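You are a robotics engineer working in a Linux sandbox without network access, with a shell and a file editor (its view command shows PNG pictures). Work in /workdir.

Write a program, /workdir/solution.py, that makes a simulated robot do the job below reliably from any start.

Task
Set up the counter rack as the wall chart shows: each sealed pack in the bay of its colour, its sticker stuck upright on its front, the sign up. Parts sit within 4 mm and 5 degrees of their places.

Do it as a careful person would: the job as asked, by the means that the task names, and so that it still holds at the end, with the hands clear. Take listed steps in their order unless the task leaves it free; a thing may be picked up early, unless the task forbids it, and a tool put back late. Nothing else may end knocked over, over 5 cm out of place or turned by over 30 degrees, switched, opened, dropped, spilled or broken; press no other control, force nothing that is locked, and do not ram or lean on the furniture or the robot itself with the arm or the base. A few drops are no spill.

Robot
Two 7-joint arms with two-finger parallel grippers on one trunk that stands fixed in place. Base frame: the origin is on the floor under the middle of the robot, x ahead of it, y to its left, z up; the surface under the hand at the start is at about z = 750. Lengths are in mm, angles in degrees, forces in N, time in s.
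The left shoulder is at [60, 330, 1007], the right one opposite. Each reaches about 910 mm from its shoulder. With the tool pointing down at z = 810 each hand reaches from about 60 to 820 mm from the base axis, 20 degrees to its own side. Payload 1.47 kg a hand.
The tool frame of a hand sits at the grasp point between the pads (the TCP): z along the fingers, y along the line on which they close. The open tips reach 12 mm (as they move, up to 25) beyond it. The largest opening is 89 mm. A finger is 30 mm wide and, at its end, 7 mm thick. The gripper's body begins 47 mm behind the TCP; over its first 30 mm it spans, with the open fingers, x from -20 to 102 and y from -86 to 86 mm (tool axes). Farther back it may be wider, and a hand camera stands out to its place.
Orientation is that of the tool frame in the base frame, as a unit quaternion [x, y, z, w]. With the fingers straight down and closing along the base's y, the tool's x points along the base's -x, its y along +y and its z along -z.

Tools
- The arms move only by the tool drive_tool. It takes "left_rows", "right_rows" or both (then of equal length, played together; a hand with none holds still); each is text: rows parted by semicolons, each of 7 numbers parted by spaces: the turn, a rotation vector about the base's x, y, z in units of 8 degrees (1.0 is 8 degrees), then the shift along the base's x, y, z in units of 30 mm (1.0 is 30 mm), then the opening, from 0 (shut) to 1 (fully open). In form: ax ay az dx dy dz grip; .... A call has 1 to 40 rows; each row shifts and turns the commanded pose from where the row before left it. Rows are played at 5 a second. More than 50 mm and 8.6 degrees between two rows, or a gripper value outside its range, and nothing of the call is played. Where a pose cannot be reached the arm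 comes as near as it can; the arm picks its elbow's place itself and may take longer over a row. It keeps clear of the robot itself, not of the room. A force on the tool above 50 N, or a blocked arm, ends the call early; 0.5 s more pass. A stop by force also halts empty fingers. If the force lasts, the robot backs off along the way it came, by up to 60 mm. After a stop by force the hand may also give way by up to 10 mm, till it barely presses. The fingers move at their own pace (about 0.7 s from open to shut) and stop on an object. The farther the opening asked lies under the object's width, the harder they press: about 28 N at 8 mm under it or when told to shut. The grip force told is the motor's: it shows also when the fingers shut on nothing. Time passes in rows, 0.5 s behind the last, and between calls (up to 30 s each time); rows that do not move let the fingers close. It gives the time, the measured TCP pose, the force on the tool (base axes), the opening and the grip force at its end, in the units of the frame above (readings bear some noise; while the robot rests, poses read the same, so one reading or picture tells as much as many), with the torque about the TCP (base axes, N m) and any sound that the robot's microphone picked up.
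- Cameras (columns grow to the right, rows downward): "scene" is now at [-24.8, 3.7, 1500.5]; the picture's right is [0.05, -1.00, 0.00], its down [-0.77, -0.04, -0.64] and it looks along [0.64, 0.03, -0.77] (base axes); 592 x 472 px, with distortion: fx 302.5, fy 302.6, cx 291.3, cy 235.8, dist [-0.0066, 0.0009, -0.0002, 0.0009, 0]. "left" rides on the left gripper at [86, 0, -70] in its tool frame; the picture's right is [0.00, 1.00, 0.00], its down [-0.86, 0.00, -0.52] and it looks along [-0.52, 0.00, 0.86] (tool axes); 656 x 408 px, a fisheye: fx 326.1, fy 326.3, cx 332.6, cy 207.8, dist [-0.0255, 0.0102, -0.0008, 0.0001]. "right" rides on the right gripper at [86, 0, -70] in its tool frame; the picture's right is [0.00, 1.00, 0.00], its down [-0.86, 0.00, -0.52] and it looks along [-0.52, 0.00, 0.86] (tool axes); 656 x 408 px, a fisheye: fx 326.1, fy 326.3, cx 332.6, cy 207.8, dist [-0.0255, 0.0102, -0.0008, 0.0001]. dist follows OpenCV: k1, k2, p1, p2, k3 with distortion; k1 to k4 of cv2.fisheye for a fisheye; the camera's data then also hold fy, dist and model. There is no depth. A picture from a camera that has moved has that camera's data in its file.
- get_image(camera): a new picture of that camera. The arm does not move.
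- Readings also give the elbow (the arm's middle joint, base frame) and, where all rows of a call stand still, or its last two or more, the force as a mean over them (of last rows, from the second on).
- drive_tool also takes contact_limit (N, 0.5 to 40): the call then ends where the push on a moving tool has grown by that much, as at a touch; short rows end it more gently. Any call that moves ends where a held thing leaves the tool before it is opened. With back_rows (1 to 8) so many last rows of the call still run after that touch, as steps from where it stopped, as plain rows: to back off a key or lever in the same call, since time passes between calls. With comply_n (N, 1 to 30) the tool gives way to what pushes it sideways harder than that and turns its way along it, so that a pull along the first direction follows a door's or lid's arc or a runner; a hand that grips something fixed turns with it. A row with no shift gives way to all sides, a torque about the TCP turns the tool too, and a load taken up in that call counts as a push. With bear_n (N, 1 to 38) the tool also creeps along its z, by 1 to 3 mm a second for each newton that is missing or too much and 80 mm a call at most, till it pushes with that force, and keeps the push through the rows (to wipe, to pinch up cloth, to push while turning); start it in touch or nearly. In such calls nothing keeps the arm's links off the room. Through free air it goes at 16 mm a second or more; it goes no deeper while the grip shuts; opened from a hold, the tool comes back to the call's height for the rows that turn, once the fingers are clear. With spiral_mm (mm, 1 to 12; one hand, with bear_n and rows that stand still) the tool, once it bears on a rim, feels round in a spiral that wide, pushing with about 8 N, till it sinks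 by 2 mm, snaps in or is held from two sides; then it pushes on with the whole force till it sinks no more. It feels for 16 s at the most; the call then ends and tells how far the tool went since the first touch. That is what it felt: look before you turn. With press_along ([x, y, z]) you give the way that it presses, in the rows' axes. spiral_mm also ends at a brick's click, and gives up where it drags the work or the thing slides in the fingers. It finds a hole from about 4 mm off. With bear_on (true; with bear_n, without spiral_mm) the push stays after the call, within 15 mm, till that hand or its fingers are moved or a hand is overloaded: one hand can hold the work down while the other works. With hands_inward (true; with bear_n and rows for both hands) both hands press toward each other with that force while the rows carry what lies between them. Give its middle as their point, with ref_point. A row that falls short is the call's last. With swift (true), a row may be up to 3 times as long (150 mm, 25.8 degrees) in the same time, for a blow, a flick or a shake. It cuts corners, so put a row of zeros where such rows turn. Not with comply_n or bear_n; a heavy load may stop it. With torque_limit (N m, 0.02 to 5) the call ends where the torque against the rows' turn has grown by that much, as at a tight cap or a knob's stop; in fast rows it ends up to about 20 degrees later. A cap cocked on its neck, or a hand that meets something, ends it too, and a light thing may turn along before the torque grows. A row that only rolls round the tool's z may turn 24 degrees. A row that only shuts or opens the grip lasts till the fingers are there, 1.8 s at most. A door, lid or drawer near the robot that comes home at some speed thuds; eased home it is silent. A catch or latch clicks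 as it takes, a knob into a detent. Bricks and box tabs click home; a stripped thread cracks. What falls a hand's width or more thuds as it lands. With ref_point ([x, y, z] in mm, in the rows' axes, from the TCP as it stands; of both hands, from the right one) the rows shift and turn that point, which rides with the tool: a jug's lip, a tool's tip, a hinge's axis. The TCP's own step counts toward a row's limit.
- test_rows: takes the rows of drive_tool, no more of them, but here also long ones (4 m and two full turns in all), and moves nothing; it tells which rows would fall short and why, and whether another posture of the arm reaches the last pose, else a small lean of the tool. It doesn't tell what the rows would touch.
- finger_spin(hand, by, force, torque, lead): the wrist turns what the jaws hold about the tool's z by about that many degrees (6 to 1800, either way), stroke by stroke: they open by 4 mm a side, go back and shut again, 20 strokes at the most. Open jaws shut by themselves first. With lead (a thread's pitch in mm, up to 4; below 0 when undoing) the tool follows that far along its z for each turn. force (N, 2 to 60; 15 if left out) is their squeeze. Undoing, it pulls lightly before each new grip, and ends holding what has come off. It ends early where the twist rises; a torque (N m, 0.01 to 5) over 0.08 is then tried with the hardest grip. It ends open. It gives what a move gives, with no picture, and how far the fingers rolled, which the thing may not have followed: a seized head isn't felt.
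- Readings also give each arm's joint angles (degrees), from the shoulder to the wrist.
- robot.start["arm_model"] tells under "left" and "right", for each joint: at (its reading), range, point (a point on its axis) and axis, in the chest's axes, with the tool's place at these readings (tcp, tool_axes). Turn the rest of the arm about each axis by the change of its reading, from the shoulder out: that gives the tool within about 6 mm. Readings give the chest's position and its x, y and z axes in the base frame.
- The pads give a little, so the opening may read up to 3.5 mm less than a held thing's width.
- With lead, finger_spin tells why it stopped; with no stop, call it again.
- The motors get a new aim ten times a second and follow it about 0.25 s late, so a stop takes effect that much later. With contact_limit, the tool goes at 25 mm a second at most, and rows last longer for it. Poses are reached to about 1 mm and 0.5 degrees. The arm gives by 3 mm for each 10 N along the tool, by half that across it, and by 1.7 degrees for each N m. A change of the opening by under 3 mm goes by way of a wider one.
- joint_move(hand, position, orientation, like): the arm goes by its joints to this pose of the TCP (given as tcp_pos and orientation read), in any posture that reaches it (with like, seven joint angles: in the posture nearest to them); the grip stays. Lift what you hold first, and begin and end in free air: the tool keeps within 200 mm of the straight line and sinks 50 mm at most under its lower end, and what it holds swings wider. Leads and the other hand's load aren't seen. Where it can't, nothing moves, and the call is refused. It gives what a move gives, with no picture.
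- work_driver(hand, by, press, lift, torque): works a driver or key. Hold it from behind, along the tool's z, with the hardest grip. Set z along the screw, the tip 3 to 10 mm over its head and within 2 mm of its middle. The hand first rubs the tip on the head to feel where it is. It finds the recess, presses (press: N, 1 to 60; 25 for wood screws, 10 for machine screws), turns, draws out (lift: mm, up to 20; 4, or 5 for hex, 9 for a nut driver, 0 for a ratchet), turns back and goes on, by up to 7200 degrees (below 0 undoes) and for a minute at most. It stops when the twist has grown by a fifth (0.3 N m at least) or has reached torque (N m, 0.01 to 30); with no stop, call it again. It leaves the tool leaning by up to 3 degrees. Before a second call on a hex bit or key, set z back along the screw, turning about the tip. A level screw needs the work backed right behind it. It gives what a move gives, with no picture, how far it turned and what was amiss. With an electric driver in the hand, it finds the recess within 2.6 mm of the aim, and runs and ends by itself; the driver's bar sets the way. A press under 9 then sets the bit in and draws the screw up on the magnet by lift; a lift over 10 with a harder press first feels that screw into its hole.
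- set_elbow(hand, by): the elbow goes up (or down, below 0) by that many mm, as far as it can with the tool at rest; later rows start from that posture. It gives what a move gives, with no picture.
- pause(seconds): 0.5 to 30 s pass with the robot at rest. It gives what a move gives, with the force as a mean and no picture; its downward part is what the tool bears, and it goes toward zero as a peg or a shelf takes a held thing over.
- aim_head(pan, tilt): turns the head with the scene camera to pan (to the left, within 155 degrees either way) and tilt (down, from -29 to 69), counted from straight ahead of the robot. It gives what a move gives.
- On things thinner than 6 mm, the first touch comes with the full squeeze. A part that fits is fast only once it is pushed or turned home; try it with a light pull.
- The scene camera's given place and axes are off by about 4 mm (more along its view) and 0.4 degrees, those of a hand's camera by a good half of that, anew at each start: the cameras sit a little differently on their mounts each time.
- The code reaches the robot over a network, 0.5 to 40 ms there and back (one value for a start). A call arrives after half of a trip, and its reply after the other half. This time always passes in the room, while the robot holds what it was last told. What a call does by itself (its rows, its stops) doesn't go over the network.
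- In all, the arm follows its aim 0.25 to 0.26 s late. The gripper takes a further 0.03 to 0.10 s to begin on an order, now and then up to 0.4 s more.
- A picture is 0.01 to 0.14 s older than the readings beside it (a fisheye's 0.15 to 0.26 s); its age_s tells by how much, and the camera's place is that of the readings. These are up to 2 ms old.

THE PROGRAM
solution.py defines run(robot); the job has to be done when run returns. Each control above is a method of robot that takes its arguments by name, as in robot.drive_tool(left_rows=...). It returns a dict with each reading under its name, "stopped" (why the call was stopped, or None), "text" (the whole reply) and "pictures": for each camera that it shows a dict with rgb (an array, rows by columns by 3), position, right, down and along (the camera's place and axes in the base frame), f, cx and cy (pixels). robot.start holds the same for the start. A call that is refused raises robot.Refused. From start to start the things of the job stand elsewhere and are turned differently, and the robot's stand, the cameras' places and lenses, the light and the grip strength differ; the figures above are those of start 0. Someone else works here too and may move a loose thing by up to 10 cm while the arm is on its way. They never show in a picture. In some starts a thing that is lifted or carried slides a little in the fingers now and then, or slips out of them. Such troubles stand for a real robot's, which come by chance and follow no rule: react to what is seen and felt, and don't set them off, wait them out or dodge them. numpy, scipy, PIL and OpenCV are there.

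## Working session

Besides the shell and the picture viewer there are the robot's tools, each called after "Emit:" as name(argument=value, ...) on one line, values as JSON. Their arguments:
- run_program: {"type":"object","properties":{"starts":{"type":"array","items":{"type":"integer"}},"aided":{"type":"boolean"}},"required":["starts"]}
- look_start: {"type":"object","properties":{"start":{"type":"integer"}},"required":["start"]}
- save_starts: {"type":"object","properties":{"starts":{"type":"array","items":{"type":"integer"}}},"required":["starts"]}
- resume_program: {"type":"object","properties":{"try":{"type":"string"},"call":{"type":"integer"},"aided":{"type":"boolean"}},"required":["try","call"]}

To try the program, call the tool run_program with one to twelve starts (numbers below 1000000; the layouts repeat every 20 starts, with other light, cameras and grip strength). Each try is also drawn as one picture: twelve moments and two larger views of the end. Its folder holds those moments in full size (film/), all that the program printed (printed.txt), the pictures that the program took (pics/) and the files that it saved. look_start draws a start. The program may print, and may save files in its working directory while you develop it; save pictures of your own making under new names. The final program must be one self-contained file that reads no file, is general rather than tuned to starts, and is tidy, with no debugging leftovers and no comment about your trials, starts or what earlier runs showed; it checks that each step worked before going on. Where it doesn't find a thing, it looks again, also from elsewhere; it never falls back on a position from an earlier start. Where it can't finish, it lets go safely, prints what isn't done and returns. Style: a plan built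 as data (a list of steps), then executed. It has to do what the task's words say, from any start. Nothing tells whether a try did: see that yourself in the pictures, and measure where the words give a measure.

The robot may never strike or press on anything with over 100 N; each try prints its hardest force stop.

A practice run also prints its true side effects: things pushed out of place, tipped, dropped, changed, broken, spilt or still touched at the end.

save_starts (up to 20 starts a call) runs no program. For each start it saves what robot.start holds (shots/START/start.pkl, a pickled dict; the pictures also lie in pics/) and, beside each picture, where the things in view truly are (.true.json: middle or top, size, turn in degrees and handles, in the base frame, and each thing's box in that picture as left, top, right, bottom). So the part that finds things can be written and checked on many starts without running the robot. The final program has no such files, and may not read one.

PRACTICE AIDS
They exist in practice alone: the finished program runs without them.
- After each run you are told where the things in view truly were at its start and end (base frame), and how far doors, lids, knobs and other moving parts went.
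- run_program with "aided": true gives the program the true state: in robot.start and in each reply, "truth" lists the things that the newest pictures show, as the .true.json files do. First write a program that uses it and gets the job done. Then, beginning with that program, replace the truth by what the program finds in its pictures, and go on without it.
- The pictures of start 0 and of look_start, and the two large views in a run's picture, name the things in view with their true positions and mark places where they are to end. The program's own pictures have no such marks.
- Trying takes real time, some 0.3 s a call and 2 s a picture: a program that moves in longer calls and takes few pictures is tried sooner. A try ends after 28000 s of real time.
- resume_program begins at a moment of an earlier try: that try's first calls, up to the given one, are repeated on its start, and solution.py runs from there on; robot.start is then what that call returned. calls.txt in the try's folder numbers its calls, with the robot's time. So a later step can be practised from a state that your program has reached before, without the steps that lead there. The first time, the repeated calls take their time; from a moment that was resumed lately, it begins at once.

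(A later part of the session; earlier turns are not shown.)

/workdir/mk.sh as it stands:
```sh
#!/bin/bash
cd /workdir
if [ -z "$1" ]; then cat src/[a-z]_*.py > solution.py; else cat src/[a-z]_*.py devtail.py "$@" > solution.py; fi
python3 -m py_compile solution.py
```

```bash
cd /workdir && cat src/e_cell.py src/z_run.py
```

```text
# ---------------------------------------------------------------- the work cell: what is where, and how to get about

TABLE_SOLID = Box(Pose(), (0, -1500, 0), (1500, 1500, TABLE))
SURVEY_SPOTS = {"right": [(440, -300, 1070)], "left": [(440, 30, 1070), (440, 320, 1070)]}
SURVEY_SHIFTS = [(0, 0, 0), (70, 70, -20), (30, -70, 0)]


class Cell:
    def __init__(self, robot):
        readings = dict(robot.start)
        self.hands = {side: Hand(robot, side, readings) for side in ("right", "left")}
        self.rack, self.sign, self.stand, self.bowl, self.posts = Rack(), Sign(), Stand(), Bowl(), [Post(), Post()]
        self.packs = {flavour: Pack(flavour) for flavour in FLAVOURS}
        self.stickers = {flavour: Sticker(flavour) for flavour in FLAVOURS}
        self.things = [self.rack, self.sign, self.stand, self.bowl, *self.packs.values(), *self.posts]
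        self.footprints, self.survey_shifts = np.empty((0, 2)), itertools.cycle(SURVEY_SHIFTS)

    def other(self, hand):
        return self.hands["left" if hand.side == "right" else "right"]

    def obstacles(self, *but):
        return [solid for thing in self.things if thing not in but for solid in thing.solids()]

    def is_on_table(self, point):
        """Whether the point lies well within the ground on which things have been seen."""
        return (ConvexHull(self.footprints).equations @ (*point[:2], 1)).max() < -20

    # seeing

    def look(self, hand):
        picture = hand.picture()
        hands = [solid.carried(hand.pose) for solid in hand_solids(hand.width)[:8]] + self.other(hand).solids()
        if hand.mount_error is None:
            error, quality = mount_error_from(picture, hand.width)
            hand.mount_error = error if quality > 0.6 else Pose()
            hand.table_colour = View(picture).without(hands).table_colour()
        return View(picture, hand.mount_error, hand.table_colour).without(hands)

    def unblocked(self, views, thing):
        """The views without whatever stands in front of the thing; for a post, also without the rack, whose wood is like its own."""
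        if thing is self.rack:
            covers = [solid for other in self.things if other is not thing for solid in other.cover()]
            return [view.without(covers) for view in views]
        points, alike = thing.pose(0.7 * skin_of(thing.shape, 30)), self.rack.solids() if thing in self.posts else []
        sights = [np.linspace(points, view.pose.p, 50).reshape(-1, 3) for view in views]
        return [view.without(alike + [solid for solid in self.obstacles(thing) if room(sight, [solid]) < -1])
                for view, sight in zip(views, sights)]

    def put(self, thing, pose):
        """Notes a thing's pose. What sits in the rack goes with the rack."""
        thing.pose = pose
        for part in self.things:
            if part.place:
                part.pose = self.rack.pose * part.place

    def find(self, thing, views, area, least_merit=0):
        """Seeks the thing within the area, clear of all others."""
        skin, others = skin_of(thing.shape), self.obstacles(thing, *[part for part in self.things if part.place])
        for pose, merit in thing.sightings(views, area):
            if merit > least_merit and room(pose(skin), others) > -5 and room(pose(0.5 * skin), others) > 0:
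                self.put(thing, pose)
                return True
        return False

    def recognise(self, thing, views):
        """Notes just where a thing stands, if that is about where it did. Gives the merit."""
        pose, merit = thing.judge(self.unblocked(views, thing), thing.pose)
        if merit:
            self.put(thing, pose)
        return merit

    def track(self, thing, views):
        """Finds a thing again: where it was, or where someone has moved it."""
        merit, nearby = self.recognise(thing, views), np.r_[thing.pose.p[:2] - 130, thing.pose.p[:2] + 130]
        return merit > 0.6 or self.find(thing, self.unblocked(views, thing), nearby, 1.3 * merit) or merit > 0

    def track_neighbours(self, thing, views):
        for other in self.things:
            if other not in (thing, self.rack) and other.pose and not other.place:
                clear = self.unblocked(views, other)
                if other.shown(clear) > 0.8 and other.likeness(clear, other.pose) < other.least_likeness:
                    self.track(other, views)

    def track_rack(self, views):
        """Notes where just the rack stands, while a part is on its way to it."""
        if not self.recognise(self.rack, views):
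            raise Trouble("the rack isn't where it was")

    def survey(self):
        """Looks over the whole table, and again from other spots while something is missing."""
        for _ in SURVEY_SHIFTS:
            shift, views = next(self.survey_shifts), []
            for side, hand in self.hands.items():
                for spot in SURVEY_SPOTS[side]:
                    self.go(hand, Pose(np.add(spot, shift), DOWN), opening=FULL_OPENING)
                    views.append(self.look(hand))
                self.park(hand)
            if self.find_rack(views) and self.find_loose_things(views):
                return
        if not self.rack.bays:
            raise Trouble("the rack and its bays aren't to be seen")

    def find_rack(self, views):
        rack = self.rack
        if not (rack.pose and self.track(rack, views) or self.find(rack, views, WORK_AREA)):
            return False
        rack.bays = rack.bays or rack.read_bays(views)
        return bool(rack.bays and self.recognise(rack, views))

    def find_loose_things(self, views):
        """Tells whether all were seen. One that wasn't still counts as standing where it last did."""
        loose = [thing for thing in self.things if thing is not self.rack and not thing.place]
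        lost = {thing: thing.pose for thing in loose if not (thing.pose and self.track(thing, views))}
        for thing in lost:
            thing.pose = None
        found = [self.find(thing, [view.without(self.obstacles()) for view in views], WORK_AREA) for thing in lost]
        for thing, pose in lost.items():
            thing.pose = thing.pose or pose
        self.footprints = np.vstack([self.footprints, skin_of(self.obstacles(self.bowl), 100)[:, :2]])
        return all(found)

    def refit(self, thing, views, grasp_point):
        """Finds a held thing that may have slid or turned between the pads. Gives its pose and how well that fits."""
        views, pivot = self.unblocked(views, thing), Pose(thing.pose.inverse()(grasp_point))
        edges = [thing.edges(view, thing.pose) for view in views]

        def merit(poses):
            points = np.array([pose(thing.pattern.points) for pose in poses])
            support = sum(edge_support(view, poses, lines, 1.6) + thing.pattern.stands_out(view, points) for view, lines in zip(views, edges))
            return support - 0.002 * np.array([np.hypot(*pose.gap(thing.pose)) for pose in poses])

        slides = np.array(list(itertools.product(*[range(-21 * free, 21 * free + 1, 3) for free in thing.play])))
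        poses = [(thing.pose * pivot).nudged(slide) * pivot.inverse() for slide in slides]
        merits, guesses = merit(poses), [thing.pose]
        for _ in range(4):
            guesses.append(poses[merits.argmax()])
            merits[np.linalg.norm(slides - slides[merits.argmax()], axis=1) < 8] = -np.inf
        freedom = np.where(thing.play, 15, (0.7, 1, 1, 0.5, 0.5, 0.5))
        poses, fits = zip(*[thing.fit(views, guess, freedom, reaches=(5, 4, 3, 2, 2, 2)) for guess in guesses])
        best = np.argmax(merit(poses) + fits)
        return poses[best], fits[best]

    # getting about

    def clearance(self, hand, skin, poses, *but):
        return room(np.vstack([pose(skin) for pose in poses]), self.obstacles(hand.load, *but))

    def go(self, hand, *path, opening):
        """Takes the hand to path[0], in a posture from which it can follow the rest of the path."""
        goal, (joints, strain) = path[0], hand.arm.posture(path)
        if joints is None:
            raise Trouble(f"the {hand.side} arm can't reach that far")
        skin, straight = skin_of(hand_solids(max(opening, hand.width)), 20), between([hand.aim, goal], 30, 15)
        room_at_ends = self.clearance(hand, skin, [hand.aim, goal])
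        hand.opening = hand.opening if hand.load else opening
        if (self.clearance(hand, skin, straight) >= min(30, room_at_ends - 1)
                and hand.arm.follow([*straight, *path], hand.joints) < strain + 20 and hand.reaches([*straight, *path])):
            return hand.move(goal, step=35)
        height = max([TABLE + 150, *skin_of([TABLE_SOLID, *self.obstacles()], 3000)[:, 2]]) + 125
        if hand.aim.p[2] < height - 5:
            hand.drive(hand.aloft(hand.aim, height, hand.joints)[0], step=35)
        if hand.pose.p[2] < height - 30:
            raise Trouble(f"the {hand.side} hand can't rise clear of the things")
        hand.swing(*hand.aloft(goal, height, joints))
        if hand.aim.gap(goal)[0] > 2:
            hand.move(goal, step=35)

    def park(self, hand):
        spot = Pose((330, 0, 1080) + 560 * hand.outward, DOWN)
        if hand.pose.gap(spot)[0] > 20:
            self.go(hand, spot, opening=hand.opening)
        hand.raise_elbow()

    def routes(self, skin, start, end, *but):
        """Ways from above start to above end: turning the short or the long way round, straight or bowed toward the robot."""
        for bow, winding in itertools.product((0, 120), (0, -np.sign(rotvec(end.R @ start.R.T)[2]))):
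            corners = [start.toward(end, k / 4) for k in range(5)]
            corners = [Pose(pose.p - bow * np.sin(k * np.pi / 4) * X, turn(Z, 90 * k * winding) @ pose.R) for k, pose in enumerate(corners)]
            yield self.lifted(skin, [start] + between(corners, 16, 8), *but)

    def carry(self, hand, goal):
        """Takes the hand and what it holds to above the goal, by the route that is easiest on the arm."""
        routes = self.routes(hand.skin(), hand.aim, goal, hand.load)
        hand.move(*min(routes, key=lambda route: hand.arm.follow([*route[::2], goal], hand.joints) + len(route) / 4), step=16)

    def lifted(self, skin, poses, *but):
        """The poses, raised into one arch that passes over everything."""
        obstacles, heights = [TABLE_SOLID, *self.obstacles(*but)], []
        for pose in poses:
            points, lift = pose(skin), 0
            while (lack := 20 - room(points + lift * Z, obstacles)) > 0:
                lift += lack + 4
            heights.append(pose.p[2] + lift)
        heights = ndimage.maximum_filter1d(heights, 5)
        heights = np.minimum(np.maximum.accumulate(heights), np.maximum.accumulate(heights[::-1])[::-1])
        return [pose.shifted((height - pose.p[2]) * Z) for pose, height in zip(poses, heights)]


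# ---------------------------------------------------------------- the job

Step = namedtuple("Step", "title action arguments")
TRIES = 5


class Job:
    def __init__(self, robot):
        self.troubles = (Trouble, robot.Refused)
        self.cell = Cell(robot)
        self.fitter, self.labeller = Fitter(self.cell), Labeller(self.cell)

    def plan(self):
        """The chart's steps in its order. Of the packs, whichever can be grasped comes next."""
        install, stick = self.fitter.install, self.labeller.stick
        return [Step("find the rack and the parts", self.cell.survey, ()),
                *[Step(f"seat the {nth} pack", install, (pack_ways,)) for nth in ("first", "second", "third", "last")],
                *[Step(f"stick on the {sticker.name}", stick, (sticker,)) for sticker in self.cell.stickers.values()],
                Step("stand the left post", install, (post_ways, -SOCKET_ALONG)),
                Step("stand the right post", install, (post_ways, SOCKET_ALONG)),
                Step("put up the sign", install, (sign_ways,))]

    def clear_hands(self):
        """Lays down a held part and takes both hands out of the way."""
        for hand in self.cell.hands.values():
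            hand.aim = hand.pose
            if type(hand.load) not in HANDLING and hand.pose.p[2] < TABLE + 200:
                hand.drive(hand.aim * Pose(-40 * Z), step=8)
        for hand in self.cell.hands.values():
            if type(hand.load) in HANDLING:
                self.fitter.put_down(hand)
        for hand in sorted(self.cell.hands.values(), key=lambda hand: -hand.pose.p[2]):
            self.cell.park(hand)

    def let_go_of_all(self):
        if type(self.labeller.right.load) is Sticker:
            self.labeller.put_back()
        self.clear_hands()

    def carry_out(self, step, afresh=True):
        """Tells whether the step got done. With `afresh`, each new try begins with clear hands and a new survey."""
        for attempt in range(TRIES):
            try:
                if attempt and afresh:
                    self.clear_hands()
                    self.cell.survey()
                step.action(*step.arguments)
                return True
            except self.troubles as trouble:
                print(f"{step.title}: {trouble}")
        return False


def run(robot):
    job = Job(robot)
    steps = job.plan()
    while steps and job.carry_out(steps[0]):
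        steps.pop(0)
    last = Step("take the hands clear", job.let_go_of_all, ())
    if not job.carry_out(last, afresh=False):
        steps.append(last)
    for step in steps:
        print(f"Not done: {step.title}")
```

```bash
cd /workdir && cat src/f_parts.py src/g_stickers.py
```

```text
# ---------------------------------------------------------------- putting parts into the rack

TOLERANCE = np.array([4.0, 5.0])
HOVER = 70 * Z
HALF_TURN = Pose(R=turn(Z, 180))
SOCKET_ALONG, SOCKET_BACK, SOCKET_FLOOR, SIGN_HEIGHT = 120.0, 45.0, 12.0, 190.0
NUDGES = [(0, 0, 0), (0, 0, 0), (2, 0, 0), (-2, 0, 0), (0, -2, 0), (0, 2, 0)]

# A way to fit a part: by which hand, with the tool's pose on the part, and with the part's place in the rack.
Way = namedtuple("Way", "thing side grasp place")

# The openings to reach for a part, to squeeze it, while it is held, and to let it go; whether the other hand's camera
# helps; how far short of its place it may stop; how near to its place it must then be seen (a pack's tilt is hard to
# see, and is set by its bay); and the way in, as offsets from its place in the rack's axes.
Handling = namedtuple("Handling", "opening squeeze width release watched slack tolerance entry")
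HANDLING = {Pack: Handling(66, 48, 56, 64, False, 4, TOLERANCE * (1, 2),
                           [Rack.backrest.R @ offset for offset in ((0, 42, 14), (0, 29, 1.7), (0, -0.5, 1.7))]),
            Post: Handling(32, 0, 14, 30, True, 15, TOLERANCE, [130 * Z, 45 * Z, -10 * Z]),
            Sign: Handling(42, 0, 23, 45, True, 5, TOLERANCE, [45 * Z, 26 * Z, -2 * Z])}


def corner_drop(lean):
    """How far a leaning finger's lower corner lies under the middle of its tip."""
    return 15 * np.sin(np.radians(lean))


def pack_ways(cell):
    packs = sorted((pack for pack in cell.packs.values() if pack.pose), key=lambda pack: pack.pose.p[0])
    return [Way(pack, side, leaning_grasp((0, -8, corner_drop(lean) - 10.5), Y, lean, 55), cell.rack.seat(pack.flavour))
            for pack in packs for side in ("left", "right") for lean in (30, 20, 40, 12)]


def post_ways(cell, along):
    sides = ("left", "right") if along < 0 else ("right", "left")
    return [Way(post, side, end * leaning_grasp((50, 0, corner_drop(lean) - 5), X, lean, 14),
                Pose((along, SOCKET_BACK, SOCKET_FLOOR + 85), axes_from(-X, Y) if side == "left" else axes_from(X, -Y)) * end)
            for side in sides for lean in (45, 35) for post in cell.posts for end in (Pose(), HALF_TURN)]


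def sign_ways(cell):
    return [Way(cell.sign, side, end * leaning_grasp((0, 0, 26 - depth), toward, lean, 23), Pose((0, SOCKET_BACK, SIGN_HEIGHT)) * end)
            for side, toward in (("right", X), ("left", -X)) for lean, depth in ((45, 28), (50, 22), (35, 30)) for end in (Pose(), HALF_TURN)]


class Fitter:
    """Takes parts from the table and fits them into the rack."""

    def __init__(self, cell):
        self.cell, self.taken_from = cell, None

    def install(self, ways_of, *arguments):
        """Fits one more part, by any of the ways that ways_of(cell, *arguments) gives."""
        cell = self.cell
        ways = [way for way in ways_of(cell, *arguments) if way.thing.pose and not way.thing.place]
        if not ways:
            raise Trouble("the part isn't to be seen")
        hand, way, route = self.approach(ways)
        self.taken_from = way.thing.pose
        self.grasp(hand, way, 0.85 * HOVER)
        hand.move(*route, self.entry(way)[0] * way.grasp, step=16)
        eyes = [hand, self.watcher(hand, way)] if HANDLING[type(way.thing)].watched else [hand]
        for _ in range(3):
            self.insert(hand, way, eyes)
            self.let_go(hand)
            if self.sits_right(way, eyes):
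                aside = cell.rack.pose.inverse()(way.thing.pose.p) - way.place.p
                way.thing.place = way.place.shifted(aside * X)
                return
            self.grasp(hand, way, -55 * hand.aim.z, loose=False)
            self.draw_out(hand, way)
        raise Trouble(f"the {way.thing.name} doesn't come to sit right")

    # planning

    def entry(self, way, nudge=(0, 0, 0)):
        """The part's poses on its way in."""
        return [self.cell.rack.pose * way.place.shifted(offset + nudge) for offset in HANDLING[type(way.thing)].entry]

    def room_to_grasp(self, way, pose):
        skin = skin_of(hand_solids(HANDLING[type(way.thing)].opening), 10)
        descent = [(pose * way.grasp).shifted(share * HOVER) for share in (0, 0.2, 0.5, 1)]
        return self.cell.clearance(self.cell.hands[way.side], skin, descent, way.thing)

    def routes(self, way, pose):
        """The routes by which the arm can bring the part from a pose, each with its cost and the tool's whole path."""
        arm, free = self.cell.hands[way.side].arm, self.room_to_grasp(way, pose)
        pick, entry = pose * way.grasp, [part * way.grasp for part in self.entry(way)]
        if free < 4 or arm.posture([pick.shifted(HOVER), pick])[1] > 80:
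            return
        skin = np.vstack([skin_of(hand_solids(HANDLING[type(way.thing)].width), 25), way.grasp.inverse()(skin_of(way.thing.shape))])
        for route in self.cell.routes(skin, pick, entry[0], way.thing):
            path = [pick.shifted(HOVER), pick, *thinned(route, 2 + len(route) // 2), *entry]
            cost = arm.posture(path)[1] + 6 * max(0, 8 - free)
            if cost < 80:
                yield cost, route, path

    def plan(self, ways):
        """The first way that leaves room for the hand and is easy on the arm, else the easiest one; with its route and path."""
        best, least = None, np.inf
        for way in ways:
            for cost, route, path in self.routes(way, way.thing.pose):
                if cost < least:
                    best, least = (way, route, path), cost
                if least < 20:
                    return best
        return best

    def plan_drag(self, ways):
        """A hand, a hemmed-in part, and the path by which a fingertip slides it to where it can be grasped."""
        cell = self.cell
        lying = [way for way in ways if way.thing.draggable and way.thing.pose.p[2] < TABLE + way.thing.height + 3]
        for length, way, bearing in itertools.product((30, 50, 75, 100), lying, range(0, 360, 30)):
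            thing, by, hand = way.thing, length * turn(Z, bearing) @ X, cell.hands[way.side]
            skin, end = skin_of(thing.shape), thing.pose.shifted(by)
            hemmed = min(8, cell.clearance(hand, skin, [thing.pose], thing))
            if (cell.is_on_table(end.p) and cell.clearance(hand, skin, between([thing.pose, end], 10, 10), thing) > hemmed
                    and self.room_to_grasp(way, end) > 12 and any(cost < 50 for cost, *_ in self.routes(way, end))):
                for roll in range(0, 360, 90):
                    touch = thing.pose * thing.draggable * flat(0, 0, -tip_reach(0), roll)
                    path = [touch.shifted(HOVER), touch, touch.shifted(by)]
                    if cell.clearance(hand, skin_of(hand_solids(0)), path, thing) > 5 and hand.arm.posture(path)[1] < 60:
                        return hand, thing, path
        raise Trouble(f"there is no way to grasp the {ways[0].thing.name}")

    # picking up

    def hover(self, hand, thing, path, opening):
        """Brings the hand to the path's start. Tells whether a close look shows the part where it was taken to be."""
        cell, planned = self.cell, thing.pose
        cell.park(cell.other(hand))
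        cell.go(hand, *path, opening=opening)
        views = [cell.look(hand)]
        if not cell.track(thing, views):
            raise Trouble(f"the {thing.name} isn't where it was")
        cell.track_neighbours(thing, views)
        return max(thing.pose.gap(planned)) < 8

    def drag(self, hand, thing, path):
        if not self.hover(hand, thing, path, 0):
            return
        touch, by = thing.pose * thing.draggable * Pose(-tip_reach(0) * Z), path[2].p - path[1].p
        if hand.feel(Pose(touch.p + 4 * Z, hand.aim.R)):
            hand.press(-Z)
        if abs(hand.pose.p[2] - touch.p[2]) < 4:
            hand.press(-Z, hand.aim.shifted(by))
            thing.pose = thing.pose.shifted(by)
        hand.move(hand.aim.shifted(HOVER), step=12)
        if not self.cell.track(thing, [self.cell.look(hand)]):
            raise Trouble(f"the {thing.name} isn't where it was pushed")

    def approach(self, ways):
        """Brings a hand over a part that it can grasp and carry to its place."""
        for _ in range(8):
            plan = self.plan(ways)
            if not plan:
                self.drag(*self.plan_drag(ways))
                continue
            way, route, path = plan
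            hand = self.cell.hands[way.side]
            if self.hover(hand, way.thing, path, HANDLING[type(way.thing)].opening) and self.room_to_grasp(way, way.thing.pose) > 2:
                if hand.reaches(path):
                    return hand, way, route
                ways = [other for other in ways if other is not way] or ways
        raise Trouble(f"the {ways[0].thing.name} can't be approached")

    def grasp(self, hand, way, offset, loose=True):
        """Comes at the part from that offset and takes hold; of a loose one, only after a last look."""
        thing, handling, pick = way.thing, HANDLING[type(way.thing)], way.thing.pose * way.grasp
        hand.move(pick.shifted(offset), step=10)
        if hand.feel(pick) and (not loose or self.lies_between_fingers(hand, thing)):
            hand.grip(handling.squeeze)
        if not self.holds(hand, thing):
            hand.grip(handling.opening)
            hand.move(hand.aim.shifted(offset), step=10)
            raise Trouble(f"the fingers didn't get round the {thing.name}")
        hand.load, hand.hold = thing, way.grasp.inverse()

    def lies_between_fingers(self, hand, thing):
        pose, fit = thing.fit(self.cell.unblocked([self.cell.look(hand)], thing), thing.pose, (3, 3, 0, 0, 0, 3))
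        return fit > 0.48 and pose.gap(thing.pose)[0] < 4

    @staticmethod
    def holds(hand, thing):
        return abs(hand.width - HANDLING[type(thing)].width + 1) < 3.5

    # fitting

    def watcher(self, holder, way):
        """Turns the free hand's camera on the part, from where it leaves the holding arm room. Gives that hand."""
        hand, entry = self.cell.other(holder), self.entry(way)
        target = entry[1].p - 35 * Z
        for aside, distance in ((0.3, 300), (0.7, 320), (0.1, 350), (1.2, 370)):
            pose = viewpoint(target, self.cell.rack.pose.R @ (aside * hand.outward[1], 1, -0.45 * np.hypot(aside, 1)), distance)
            if hand.arm.posture([pose])[1] < 80:
                self.cell.go(hand, pose, opening=FULL_OPENING)
                if holder.reaches([part * holder.hold.inverse() for part in entry]):
                    return hand
        raise Trouble(f"the {hand.side} hand finds no place to watch from")

    def measure(self, hand, eyes):
        """Sees how the part sits in the fingers, and where the rack stands."""
        cell, thing = self.cell, hand.load
        if not self.holds(hand, thing):
            raise Trouble(f"the {thing.name} has left the fingers")
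        views = [cell.look(eye) for eye in eyes]
        pose, fit = cell.refit(thing, views, hand.pose.p)
        if fit > 0.3:
            slide, thing.pose, hand.hold = max(pose.gap(thing.pose)), pose, hand.pose.inverse() * pose
            if slide > 28:
                raise Trouble(f"the {thing.name} has slid too far in the fingers")
        cell.track_rack(views)

    def insert(self, hand, way, eyes):
        """Feels the part in, with a look before each leg. Where it catches, it tries again a little to the side."""
        for nudge in NUDGES:
            for leg in (0, 1):
                self.measure(hand, eyes)
                entry = self.entry(way, nudge)
                if not hand.feel(*[part * hand.hold.inverse() for part in entry[leg:leg + 2]], step=4):
                    break
            short = (way.thing.pose.p - (self.cell.rack.pose * way.place).p) @ unit(entry[1].p - entry[2].p)
            if short < HANDLING[type(way.thing)].slack and self.holds(hand, way.thing):
                return
            self.draw_out(hand, way)
        raise Trouble(f"the {way.thing.name} won't go in")

    def draw_out(self, hand, way):
        first, second, last = self.entry(way)
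        out = unit(second.p - last.p)
        hand.move(hand.aim.shifted(out * max(0, (second.p - way.thing.pose.p) @ out)), first * hand.hold.inverse(), step=8)

    def let_go(self, hand):
        thing, hand.load = hand.load, None
        hand.grip(HANDLING[type(thing)].release)
        hand.back_off(55)

    def sits_right(self, way, eyes):
        """Notes how the part sits, and tells whether that is its place. In doubt, it also looks from higher up."""
        cell, thing, views = self.cell, way.thing, []
        for again in (False, True, True):
            if again:
                eyes[-1].drive(eyes[-1].aim.shifted(45 * Z) * Pose(-15 * Z))
            views += [cell.look(eye) for eye in eyes]
            cell.recognise(cell.rack, views)
            thing.pose = place = cell.rack.pose * way.place
            pose, fit = cell.refit(thing, views, place.p)
            thing.pose = pose if fit > thing.least_fit else None
            if thing.pose and all(pose.gap(place) < HANDLING[type(thing)].tolerance):
                return True
        if not thing.pose:
            raise Trouble(f"the {thing.name} isn't seen in its place")
        return False

    def put_down(self, hand):
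        """Lays the held part back where it was taken from; one that has fallen must be sought anew."""
        cell, thing = self.cell, hand.load
        if not self.holds(hand, thing):
            thing.pose = hand.load = None
            return
        cell.park(cell.other(hand))
        goal = self.taken_from * hand.hold.inverse()
        cell.carry(hand, goal)
        hand.feel(goal)
        self.let_go(hand)
        thing.pose = self.taken_from


# ---------------------------------------------------------------- sticking the stickers on

class Labeller:
    """The right hand peels a sticker off by its free top third, the tab, and lays its foot on the pack.

    The left hand's fingertip pins the foot while the right one lets go, and then dabs the rest down."""
    TAB, FOOT, HANGING = Pose((0, 22 / 3, 0)), (-6, -15.5), 88 / 3

    def __init__(self, cell):
        self.cell, self.right, self.left, self.taken_from = cell, cell.hands["right"], cell.hands["left"], None
        along = turn(Z, -20) @ -Y
        self.pinch = Pose((5, 3.2 + corner_drop(20), 0) - tip_reach(0) * along, axes_from(along, Z))

    def stick(self, sticker):
        cell, right, left = self.cell, self.right, self.left
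        face = self.face(sticker)
        paths = {angle: [tab * self.pinch for tab in self.laying(face, angle)] for angle in range(40, 61, 5)}
        angle = min(paths, key=lambda angle: right.arm.posture(paths[angle])[1] + 2 * angle)
        waiting = self.fingertip(face, *self.FOOT, 12) * Pose(-110 * Z)
        cell.go(left, waiting, waiting * Pose(120 * Z), opening=0)
        if self.fetch(sticker, paths[angle]):
            cell.carry(right, paths[angle][0])
            right.move(paths[angle][0], step=16)
            right.hold = right.pose.inverse() * self.spot(sticker)
            self.lay(self.face(sticker), angle)
            left.move(waiting)
        self.check(sticker)

    # poses

    def face(self, sticker):
        """The sticker's place on its pack."""
        pack = self.cell.packs[sticker.flavour]
        return self.cell.rack.pose * pack.place * Pose(13 * Z)

    def laying(self, face, angle):
        """The tab's poses while the sticker is laid, at an angle to the face: over it, surely touching, and with its foot flat."""
        touching = turn(X, angle) @ (0, self.HANGING, 0) - 22 * Y
        return [face * Pose(point, turn(X, angle)) for point in (touching + 12 * Z, touching - 2 * Z, (0, 5.6, 7))]

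    @staticmethod
    def fingertip(face, x, y, height):
        """The left tool's pose with the edge of its shut fingertips at that point over the face."""
        along = turn(Z, -15) @ turn(Y, -60) @ -Z
        axes = axes_from(along, np.cross(along, Z))
        return face * Pose((x, y, height) - axes @ (-15, 0, tip_reach(0)), axes)

    # fetching

    def fetch(self, sticker, onward):
        """Gets the sticker into the right hand, in a posture from which that can follow the onward path.

        Tells whether it has it: a sticker that is neither on its liner nor in the hand may be on its pack already."""
        if self.find_on_liner(sticker):
            self.peel(sticker, onward)
        elif self.right.load is sticker:
            self.cell.go(self.right, onward[0].shifted(HOVER), *onward, opening=0)
        return self.right.load is sticker

    def find_on_liner(self, sticker):
        cell, stand, hand = self.cell, self.cell.stand, self.right
        if not stand.pose:
            raise Trouble("the sticker stand isn't to be seen")
        sticker.on_liner = True
        for along in ((0, 1, -1.1), (0.2, 1, -0.9), (-0.2, 1, -1.3)):
            before = stand.pose
            cell.go(hand, viewpoint((before * stand.liner).p, before.R @ along, 220), opening=40)
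            views = [cell.look(hand).without(sticker.solids() if hand.load else [])]
            if cell.track(stand, views) and stand.pose.gap(before)[0] < 40:
                row = [stand.pose * stand.liner * Pose((x, y, 0)) for x in range(-90, 91, 2) for y in (-3, 0, 3)]
                pose, likeness = sticker.seek(views, row)
                pose, fit = sticker.fit(views, pose, (4, 2, 2, 0, 0, 0))
                if likeness > 0.3 and fit > 0.5:
                    sticker.pose, hand.load = pose, None
                    return True
        sticker.on_liner = False
        return False

    def peel(self, sticker, onward):
        cell, hand = self.cell, self.right
        pinch = sticker.pose * self.TAB * Pose(0.7 * Z, turn(X, 30)) * self.pinch
        peeled = pinch.shifted(sticker.pose.R @ (0, -3, 20))
        cell.go(hand, pinch * Pose(-45 * Z), pinch, pinch.shifted(100 * Z), *onward, opening=20)
        pose, fit = sticker.fit(cell.unblocked([cell.look(hand)], cell.stand), sticker.pose, (2, 2, 2, 0, 0, 0))
        if fit > 0.4 and pose.gap(sticker.pose)[0] < 4 and hand.feel(pinch, step=6):
            hand.grip(0)
        if hand.width > 2.5:
            hand.grip(20)
            raise Trouble(f"the fingers didn't get round the {sticker.name}")
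        sticker.on_liner, self.taken_from = False, [peeled, pinch]
        hand.load, hand.hold = sticker, (self.TAB * Pose(1.2 * Y) * self.pinch).inverse()
        hand.move(peeled, step=3)

    def put_back(self):
        """Lays the held sticker back on its liner."""
        hand = self.right
        self.cell.go(hand, self.taken_from[0].shifted(HOVER), *self.taken_from, opening=0)
        hand.feel(*self.taken_from)
        hand.load = None
        hand.grip(20)

    # sticking

    def look(self):
        """Notes where the rack stands. Gives the left hand's view, raised or lowered till the rack in it rests on the table."""
        cell, view = self.cell, self.cell.look(self.left)
        cell.track_rack([view])
        pose, _ = cell.rack.fit(cell.unblocked([view], cell.rack), cell.rack.pose, (8, 8, 1.5, 0, 0, 5), reaches=(3, 2, 2))
        lift = (TABLE - pose.p[2]) * Z
        cell.put(cell.rack, pose.shifted(lift))
        view.pose = view.pose.shifted(lift)
        return view

    def spot(self, sticker):
        """The sticker's pose in the fingers, or else on its pack. If need be, the left hand looks again from further off."""
        held = self.right.load is sticker
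        for again in (False, True):
            if again:
                self.left.move(self.left.aim.shifted(25 * self.face(sticker).z))
            views = [self.look()]
            near = sticker.pose if held else self.face(sticker)
            slides = grid(range(-12, 13, 2), range(-12, 13, 2), range(-24, 25, 4))
            pose, likeness = sticker.seek(views, [near * flat(x, y, 0, angle) for x, y, angle in slides])
            pose, fit = sticker.fit(views, pose, (4, 4, 3 if held else 0, 0, 0, 30), reaches=(6, 5, 4, 3, 2))
            if held and fit < 0.95:  # it may hang twisted
                pose, fit = sticker.fit(views, pose, (4, 4, 3, 0, 4, 30), reaches=(6, 5, 4, 3, 2))
            if likeness > 0.2 and fit > 0.5:
                return pose
        raise Trouble(f"the {sticker.name} isn't seen {'in the fingers' if held else 'on its pack'}")

    def lay(self, face, angle):
        right, left = self.right, self.left
        right.move(*[tab * (right.hold * self.TAB).inverse() for tab in self.laying(face, angle)], step=3)
        left.move(self.fingertip(face, *self.FOOT, 12) * Pose(-20 * Z))
        left.move(self.fingertip(face, *self.FOOT, 12), self.fingertip(face, *self.FOOT, 3), step=4)
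        left.press(-face.z, bear_on=True)
        right.aim, right.load = right.pose, None
        right.grip(8)
        right.move(right.aim.shifted(6 * face.y + face.z), right.aim.shifted(22 * face.y + face.z), step=2.5)
        right.back_off(60)
        left.aim = left.pose
        for y in (0, 15):
            left.move(left.aim.shifted(4 * face.z), self.fingertip(face, -2, y, 4), step=5)
            left.press(-face.z)
        left.move(left.aim.shifted(12 * face.z))

    def check(self, sticker):
        """A sticker that is stuck can't be set again, so one that sits off its place is only told."""
        gap = self.spot(sticker).gap(self.face(sticker))
        if any(gap > TOLERANCE):
            print(f"The {sticker.name} sits {gap[0]:.0f} mm and {gap[1]:.0f} degrees off its place.")
```

```bash
cd /workdir && cat devtail.py tmp/drop.py tmp/odd.py tmp/ev.py; cat ed.py; ls runs | tail -30
```

```text
import pickle, time, traceback
np.set_printoptions(suppress=True,precision=1,linewidth=200)
LOG=open('log.txt','w',buffering=1)
TIMES={}
def log(*a): print(*a,file=LOG)
NAMES={'tart':'tart','pillow':'pillow biscuit','berry':'berry biscuit','matcha':'matcha biscuit'}
def tname(th):
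    if isinstance(th,Pack): return 'sealed %s pack'%NAMES[th.flavour.name]
    if isinstance(th,Sticker): return NAMES[th.flavour.name]+' sticker'
    return {'rack':'counter rack','sign':'shop sign','post':'sign post','bowl':'weighing bowl'}.get(th.name,th.name)
class Spy:
    def __init__(s,r):
        s.r=r; s.start=r.start; s.Refused=r.Refused; s.truth={}; s.n=0; s.last=dict(r.start); s.upd(r.start); s.cell=None; s.views=[]
    def upd(s,rep):
        T={}
        for t in rep.get('truth') or []: T.setdefault(t['name'],[]).append(t)
        for k,v in T.items(): s.truth[k]=(s.n,v)
        s.last.update(rep)
    def __getattr__(s,name):
        def f(**k):
            s.n+=1; t1=time.time()
            try: rep=getattr(s.r,name)(**k); TIMES[name]=TIMES.get(name,0)+time.time()-t1
            except s.Refused as e: log('  #%d'%s.n,name,'REFUSED',e); raise
            s.upd(rep); who='/'.join(f.name for f in traceback.extract_stack()[-5:-1] if f.name not in('move','drive','picture','w','<listcomp>','_note'))
            if name=='get_image':
                c=k['camera']; C=s.cell
                st={'hands':{n:(h.mount_error and (h.mount_error.p,h.mount_error.R),h.table_colour,h.load and h.load.name) for n,h in C.hands.items()},
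                    'things':[(t.name,t.pose and (t.pose.p,t.pose.R),t.place and (t.place.p,t.place.R)) for t in C.things+list(C.stickers.values())]}
                pickle.dump((rep['pictures'][c],rep.get('truth'),{a:b for a,b in s.last.items() if a not in('pictures','truth','arm_model')},c,st),open('%03d.pkl'%s.n,'wb'))
                log('  #%d'%s.n,'pic',c[0],who)
            elif name=='test_rows':
                if 'fall short' in rep['text']: log('  #%d'%s.n,'test',who,rep['text'][:150])
            elif name!='pause':
                h=k.get('hand') or ('left' if 'left_rows' in k else 'right')
                snd=[l for l in rep['text'].split('\n') if 'sound' in l or 'heard' in l]
                log('  #%d'%s.n,name[:5],h[0],who,np.round(rep[h+'_tcp_pos']).astype(int),'F',rep[h+'_wrist_force'],'w',rep[h+'_grip_width'],('STOP '+rep['stopped'][:200].replace('the force on the tool changed by as much as was asked','TOUCH').split('; the commanded')[0]) if rep['stopped'] else '',*snd, np.round(rep[h+'_joint angles']).astype(int) if name=='joint_move' else '')
            return rep
        return f
    def err(s,th,pose,frame=None):
        n,ts=s.truth.get(tname(th),(0,[]))
        if not ts or pose is None or s.n-n>3: return '?'
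        c=pose((0,0,{'rack':46,'sticker stand':30,'bowl':34}.get(th.name,0)))
        t=min(ts,key=lambda t:np.linalg.norm(c-t['centre'])); d=(c-t['centre'])@(frame or pose).R
        y=(np.degrees(np.arctan2(pose.x[1],pose.x[0]))-t['yaw']+90)%180-90
        return '%s y%.1f t%.0f/%d'%(d,y,angle_between(pose.z,Z),t['tilt'])
def wrap(cls,name,after,before=None):
    old=getattr(cls,name)
    def w(self,*a,**k):
        b=before(self,*a,**k) if before else None
        r=old(self,*a,**k); after(self,r,b,*a,**k); return r
    setattr(cls,name,w)
_run=run
def run(robot):
    S=Spy(robot); t0=time.time()
    wrap(Cell,'__init__',lambda c,*a:setattr(S,'cell',c))
    def keep(th,r,b,*a,**k): th.lastfit=r[1]; th.lastpose=r[0]
    wrap(Thing,'fit',keep)
    def like(th,r,b,*a): th.lastlike=r
    wrap(Thing,'likeness',like)
    wrap(Cell,'recognise',lambda c,r,b,th,v:log('E recog',th.name,bool(r),'fit %.2f'%th.lastfit,'like %.2f'%getattr(th,'lastlike',0),'moved',np.array(th.pose.gap(b)),'err',S.err(th,th.pose)),lambda c,th,v:th.pose)
    wrap(Cell,'find',lambda c,r,b,th,*a:log('E find',th.name,r,r and th.pose.p[:2].round(),'err',S.err(th,th.pose)))
    def refitted(c,r,b,th,*a):
        th.lastfit=r[1]; th.lastpose=r[0]
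        log('E refit',th.name,'fit %.2f'%r[1],'moved',(th.pose.inverse()*r[0]).p,rotvec(th.pose.R.T@r[0].R),'err',S.err(th,r[0]),'was',S.err(th,th.pose))
    wrap(Cell,'refit',refitted)
    wrap(Fitter,'sits_right',lambda f,r,b,w,v:log('E sits',w.thing.name,r,'fit %.2f'%w.thing.lastfit,np.array(w.thing.pose.gap(f.cell.rack.pose*w.place))))
    wrap(Fitter,'lies_between_fingers',lambda f,r,b,h,th:log('E between',th.name,r,'fit %.2f'%th.lastfit,np.array(th.lastpose.gap(th.pose)),'err',S.err(th,th.pose)))
    wrap(Labeller,'find_on_liner',lambda f,r,b,th:log('E liner',th.name,r,'fit %.2f'%getattr(th,'lastfit',0),'like %.2f'%getattr(th,'lastseek',0),'err',S.err(th,th.pose)))
    wrap(Sticker,'seek',lambda th,r,*a:setattr(th,'lastseek',r[1]))
    def spotted(f,r,b,th):
        held=f.right.load is th; near=th.pose if held else f.face(th)
        log('E spot',th.name,'measure' if held else 'check','fit %.2f'%th.lastfit,'like %.2f'%th.lastseek,'moved',(near.inverse()*th.lastpose).p,rotvec(near.R.T@th.lastpose.R),'err',S.err(th,th.lastpose))
    wrap(Labeller,'spot',spotted)
    wrap(Fitter,'plan',lambda f,r,b,ways:log('E plan',r and (r[0].thing.name,r[0].side,'lean %.0f'%angle_between(r[2][1].z,-Z),len(r[1]))))
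    wrap(Fitter,'plan_drag',lambda f,r,b,ways:log('E drag',r[1].name,r[0].side,r[2][2].p-r[2][1].p))
    OFF=open('offs.txt','w',buffering=1)
    wrap(Hand,'_note',lambda h,r,b,rep,goal,slack:OFF.write('#%d %s %s %.1f %.1f %s %s\n'%(S.n,h.side[0],int(bool(rep['stopped'])),*h.pose.gap(goal),h.pose.p-goal.p,'/'.join(f.name for f in traceback.extract_stack()[-7:-2] if f.name not in('w','<lambda>')))))
    if 'cheat' in globals(): cheat(S)
    old=Trouble.__init__
    def noisy(self,*a): log('E TROUBLE',*a); old(self,*a)
    Trouble.__init__=noisy
    import builtins
    globals()['print']=lambda *a,**k:(builtins.print(*a,**k) if k else builtins.print('E >>',*a,file=LOG))
    wrap(Job,"carry_out",lambda *a,**k:0,lambda j,st,**k:log('E >>',st.title))
    try: _run(S)
    except Exception: log('E CRASH',traceback.format_exc()); builtins.print('CRASH')
    finally: log('E END clock',S.last.get('clock'),'calls',S.n,'real %.0f'%(time.time()-t0),'cpu %.0f'%time.process_time(),{k:round(v) for k,v in TIMES.items()})

def cheat(S):
    import random
    random.seed(int(S.start['left_tcp_pos'][0]*10+S.start['right_wrist_force'][0]*10)); done={}
    Labeller.stick=lambda *a:None
    old=Hand.move
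    def move(h,*goals,**k):
        if len(goals)>12 and type(h.load) in HANDLING and 'install' in [f.name for f in traceback.extract_stack()[-2:]] and done.get(id(h.load),0)<DROPS.get(type(h.load).__name__,1):
            done[id(h.load)]=done.get(id(h.load),0)+1
            poses=between([h.aim,*goals],16,8.2)[:random.randint(6,13)+3]
            rows=h._rows(poses)[h.side+'_rows'].split(';'); w=min(1,(h.width+14)/89)
            rows=rows[:-3]+[r.rsplit(' ',1)[0]+' %.3f'%w for r in rows[-3:]]
            h._note(h.robot.drive_tool(**{h.side+'_rows':';'.join(rows)}),poses[-1],8); h.opening=w*89
            log('E DROP',h.load.name,len(rows),h.load.pose.p.round())
            raise Trouble('dropped')
        return old(h,*goals,**k)
    Hand.move=move
    def surveyed(c,r,b):
        for nm in ['shop sign','sign post']+['sealed %s pack'%n for n in NAMES.values()]:
            for t in S.truth.get(nm,(0,[]))[1]:
                if t['centre'][2]<820 and (t['tilt']%90 or t['centre'][2] not in(757,763,776) or t['tilt'] and 'post' not in nm): log('E ODD',nm,t['centre'],t['yaw'],t['tilt'])
    wrap(Cell,'survey',surveyed)
DROPS={"Sign":4,"Post":3,"Pack":2}
TRIES=9
__name__='x'; exec(open('tmp/v1.py').read())
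ODD=[('041_start1','berry',(107,111,114)),('041_start1','tart',(181,185,188)),('041_start10','berry',(79,83,86)),('041_start14','pillow',(193,197,200)),
('041_start18','berry',(31,35,38)),('041_start18','tart',(132,136,139)),('041_start3','berry',(55,60,64)),('041_start3','pillow',(105,110,114)),('041_start4','tart',(114,118,121)),
('041_start7','berry',(56,61,65)),('041_start7','tart',(182,186,189)),('039_start123','berry',(4,9,13))]
FL={f.name:f for f in FLAVOURS}
def get(run,name,ns):
    V=[rec(run,n) for n in ns]; t=[v.T['sealed %s pack'%NAMES[name]][0] for v in V if 'sealed %s pack'%NAMES[name] in v.T][-1]
    return V,t
if len(sys.argv)>1:
    ims=[]
    for run,name,ns in ODD:
        V,t=get(run,name,ns); v=min(V,key=lambda v:np.linalg.norm((v.pose.p-t['centre'])[:2]))
        ims.append(gridview(v,flat(*t['centre'][:2],775,-90),-100,100,-100,100,res=0.65,step=500,gain=1.4,label='%s %s t%d'%(run[9:],name,t['tilt'])))
    save('tmp/o.png',tile(ims,4))
# end state from the last truth seen in an aided run
exec(open('dev.py').read())
for d in sorted(sum([glob.glob(f'/workdir/runs/{r}*') for r in sys.argv[1:]],[])):
    T={}
    for f in sorted(glob.glob(d+'/[0-9]*.pkl')):
        t=load(f)[1] or []; U={}
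        for x in t: U.setdefault(x['name'],[]).append(x)
        T.update(U)
    r=tpose(T['counter rack'][0]).shifted(-46*Z); s=d.split('/')[-1][4:]
    for k,m in zip(NAMES,Rack.bay_middles):
        p=r.inverse()(T['sealed %s pack'%NAMES[k]][0]['centre']); st=T[NAMES[k]+' sticker'][0]; q=Rack.backrest.R.T@(r.inverse()(st['centre'])-p)
        s+=' | %s x%.0f st[%.1f %.1f] a%.0f'%(k[0],p[0]-m,q[0],q[1],(st['yaw']-T['counter rack'][0]['yaw']+180)%360-180)
    print(s)
def sub(f,a,b):
    f='/workdir/src/'+f if not f.startswith('/') else f
    s=open(f).read(); assert s.count(a)==1,(f,s.count(a),a); open(f,'w').write(s.replace(a,b))
def span(f,a,b,new):
    f='/workdir/src/'+f; s=open(f).read(); i=s.index(a); j=s.index(b,i) if b else len(s); open(f,'w').write(s[:i]+new+s[j:])
039_start117
039_start120
039_start121
039_start122
039_start123
039_start124
039_start125
039_start126
039_start127
039_start137
040_start123
040_start128
040_start129
040_start130
040_start131
040_start132
040_start133
040_start134
040_start135
040_start136
040_start138
040_start139
041_start1
041_start10
041_start14
041_start16
041_start18
041_start3
041_start4
041_start7
```

```bash
cd /workdir && ./mk.sh && python3 -m pyflakes solution.py 2>&1 | head; wc -l solution.py; awk 'length>140' solution.py | wc -l; grep -n "open(\|pickle\|truth" solution.py
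```

```text
python3.13: No module named pyflakes
1565 solution.py
7
```

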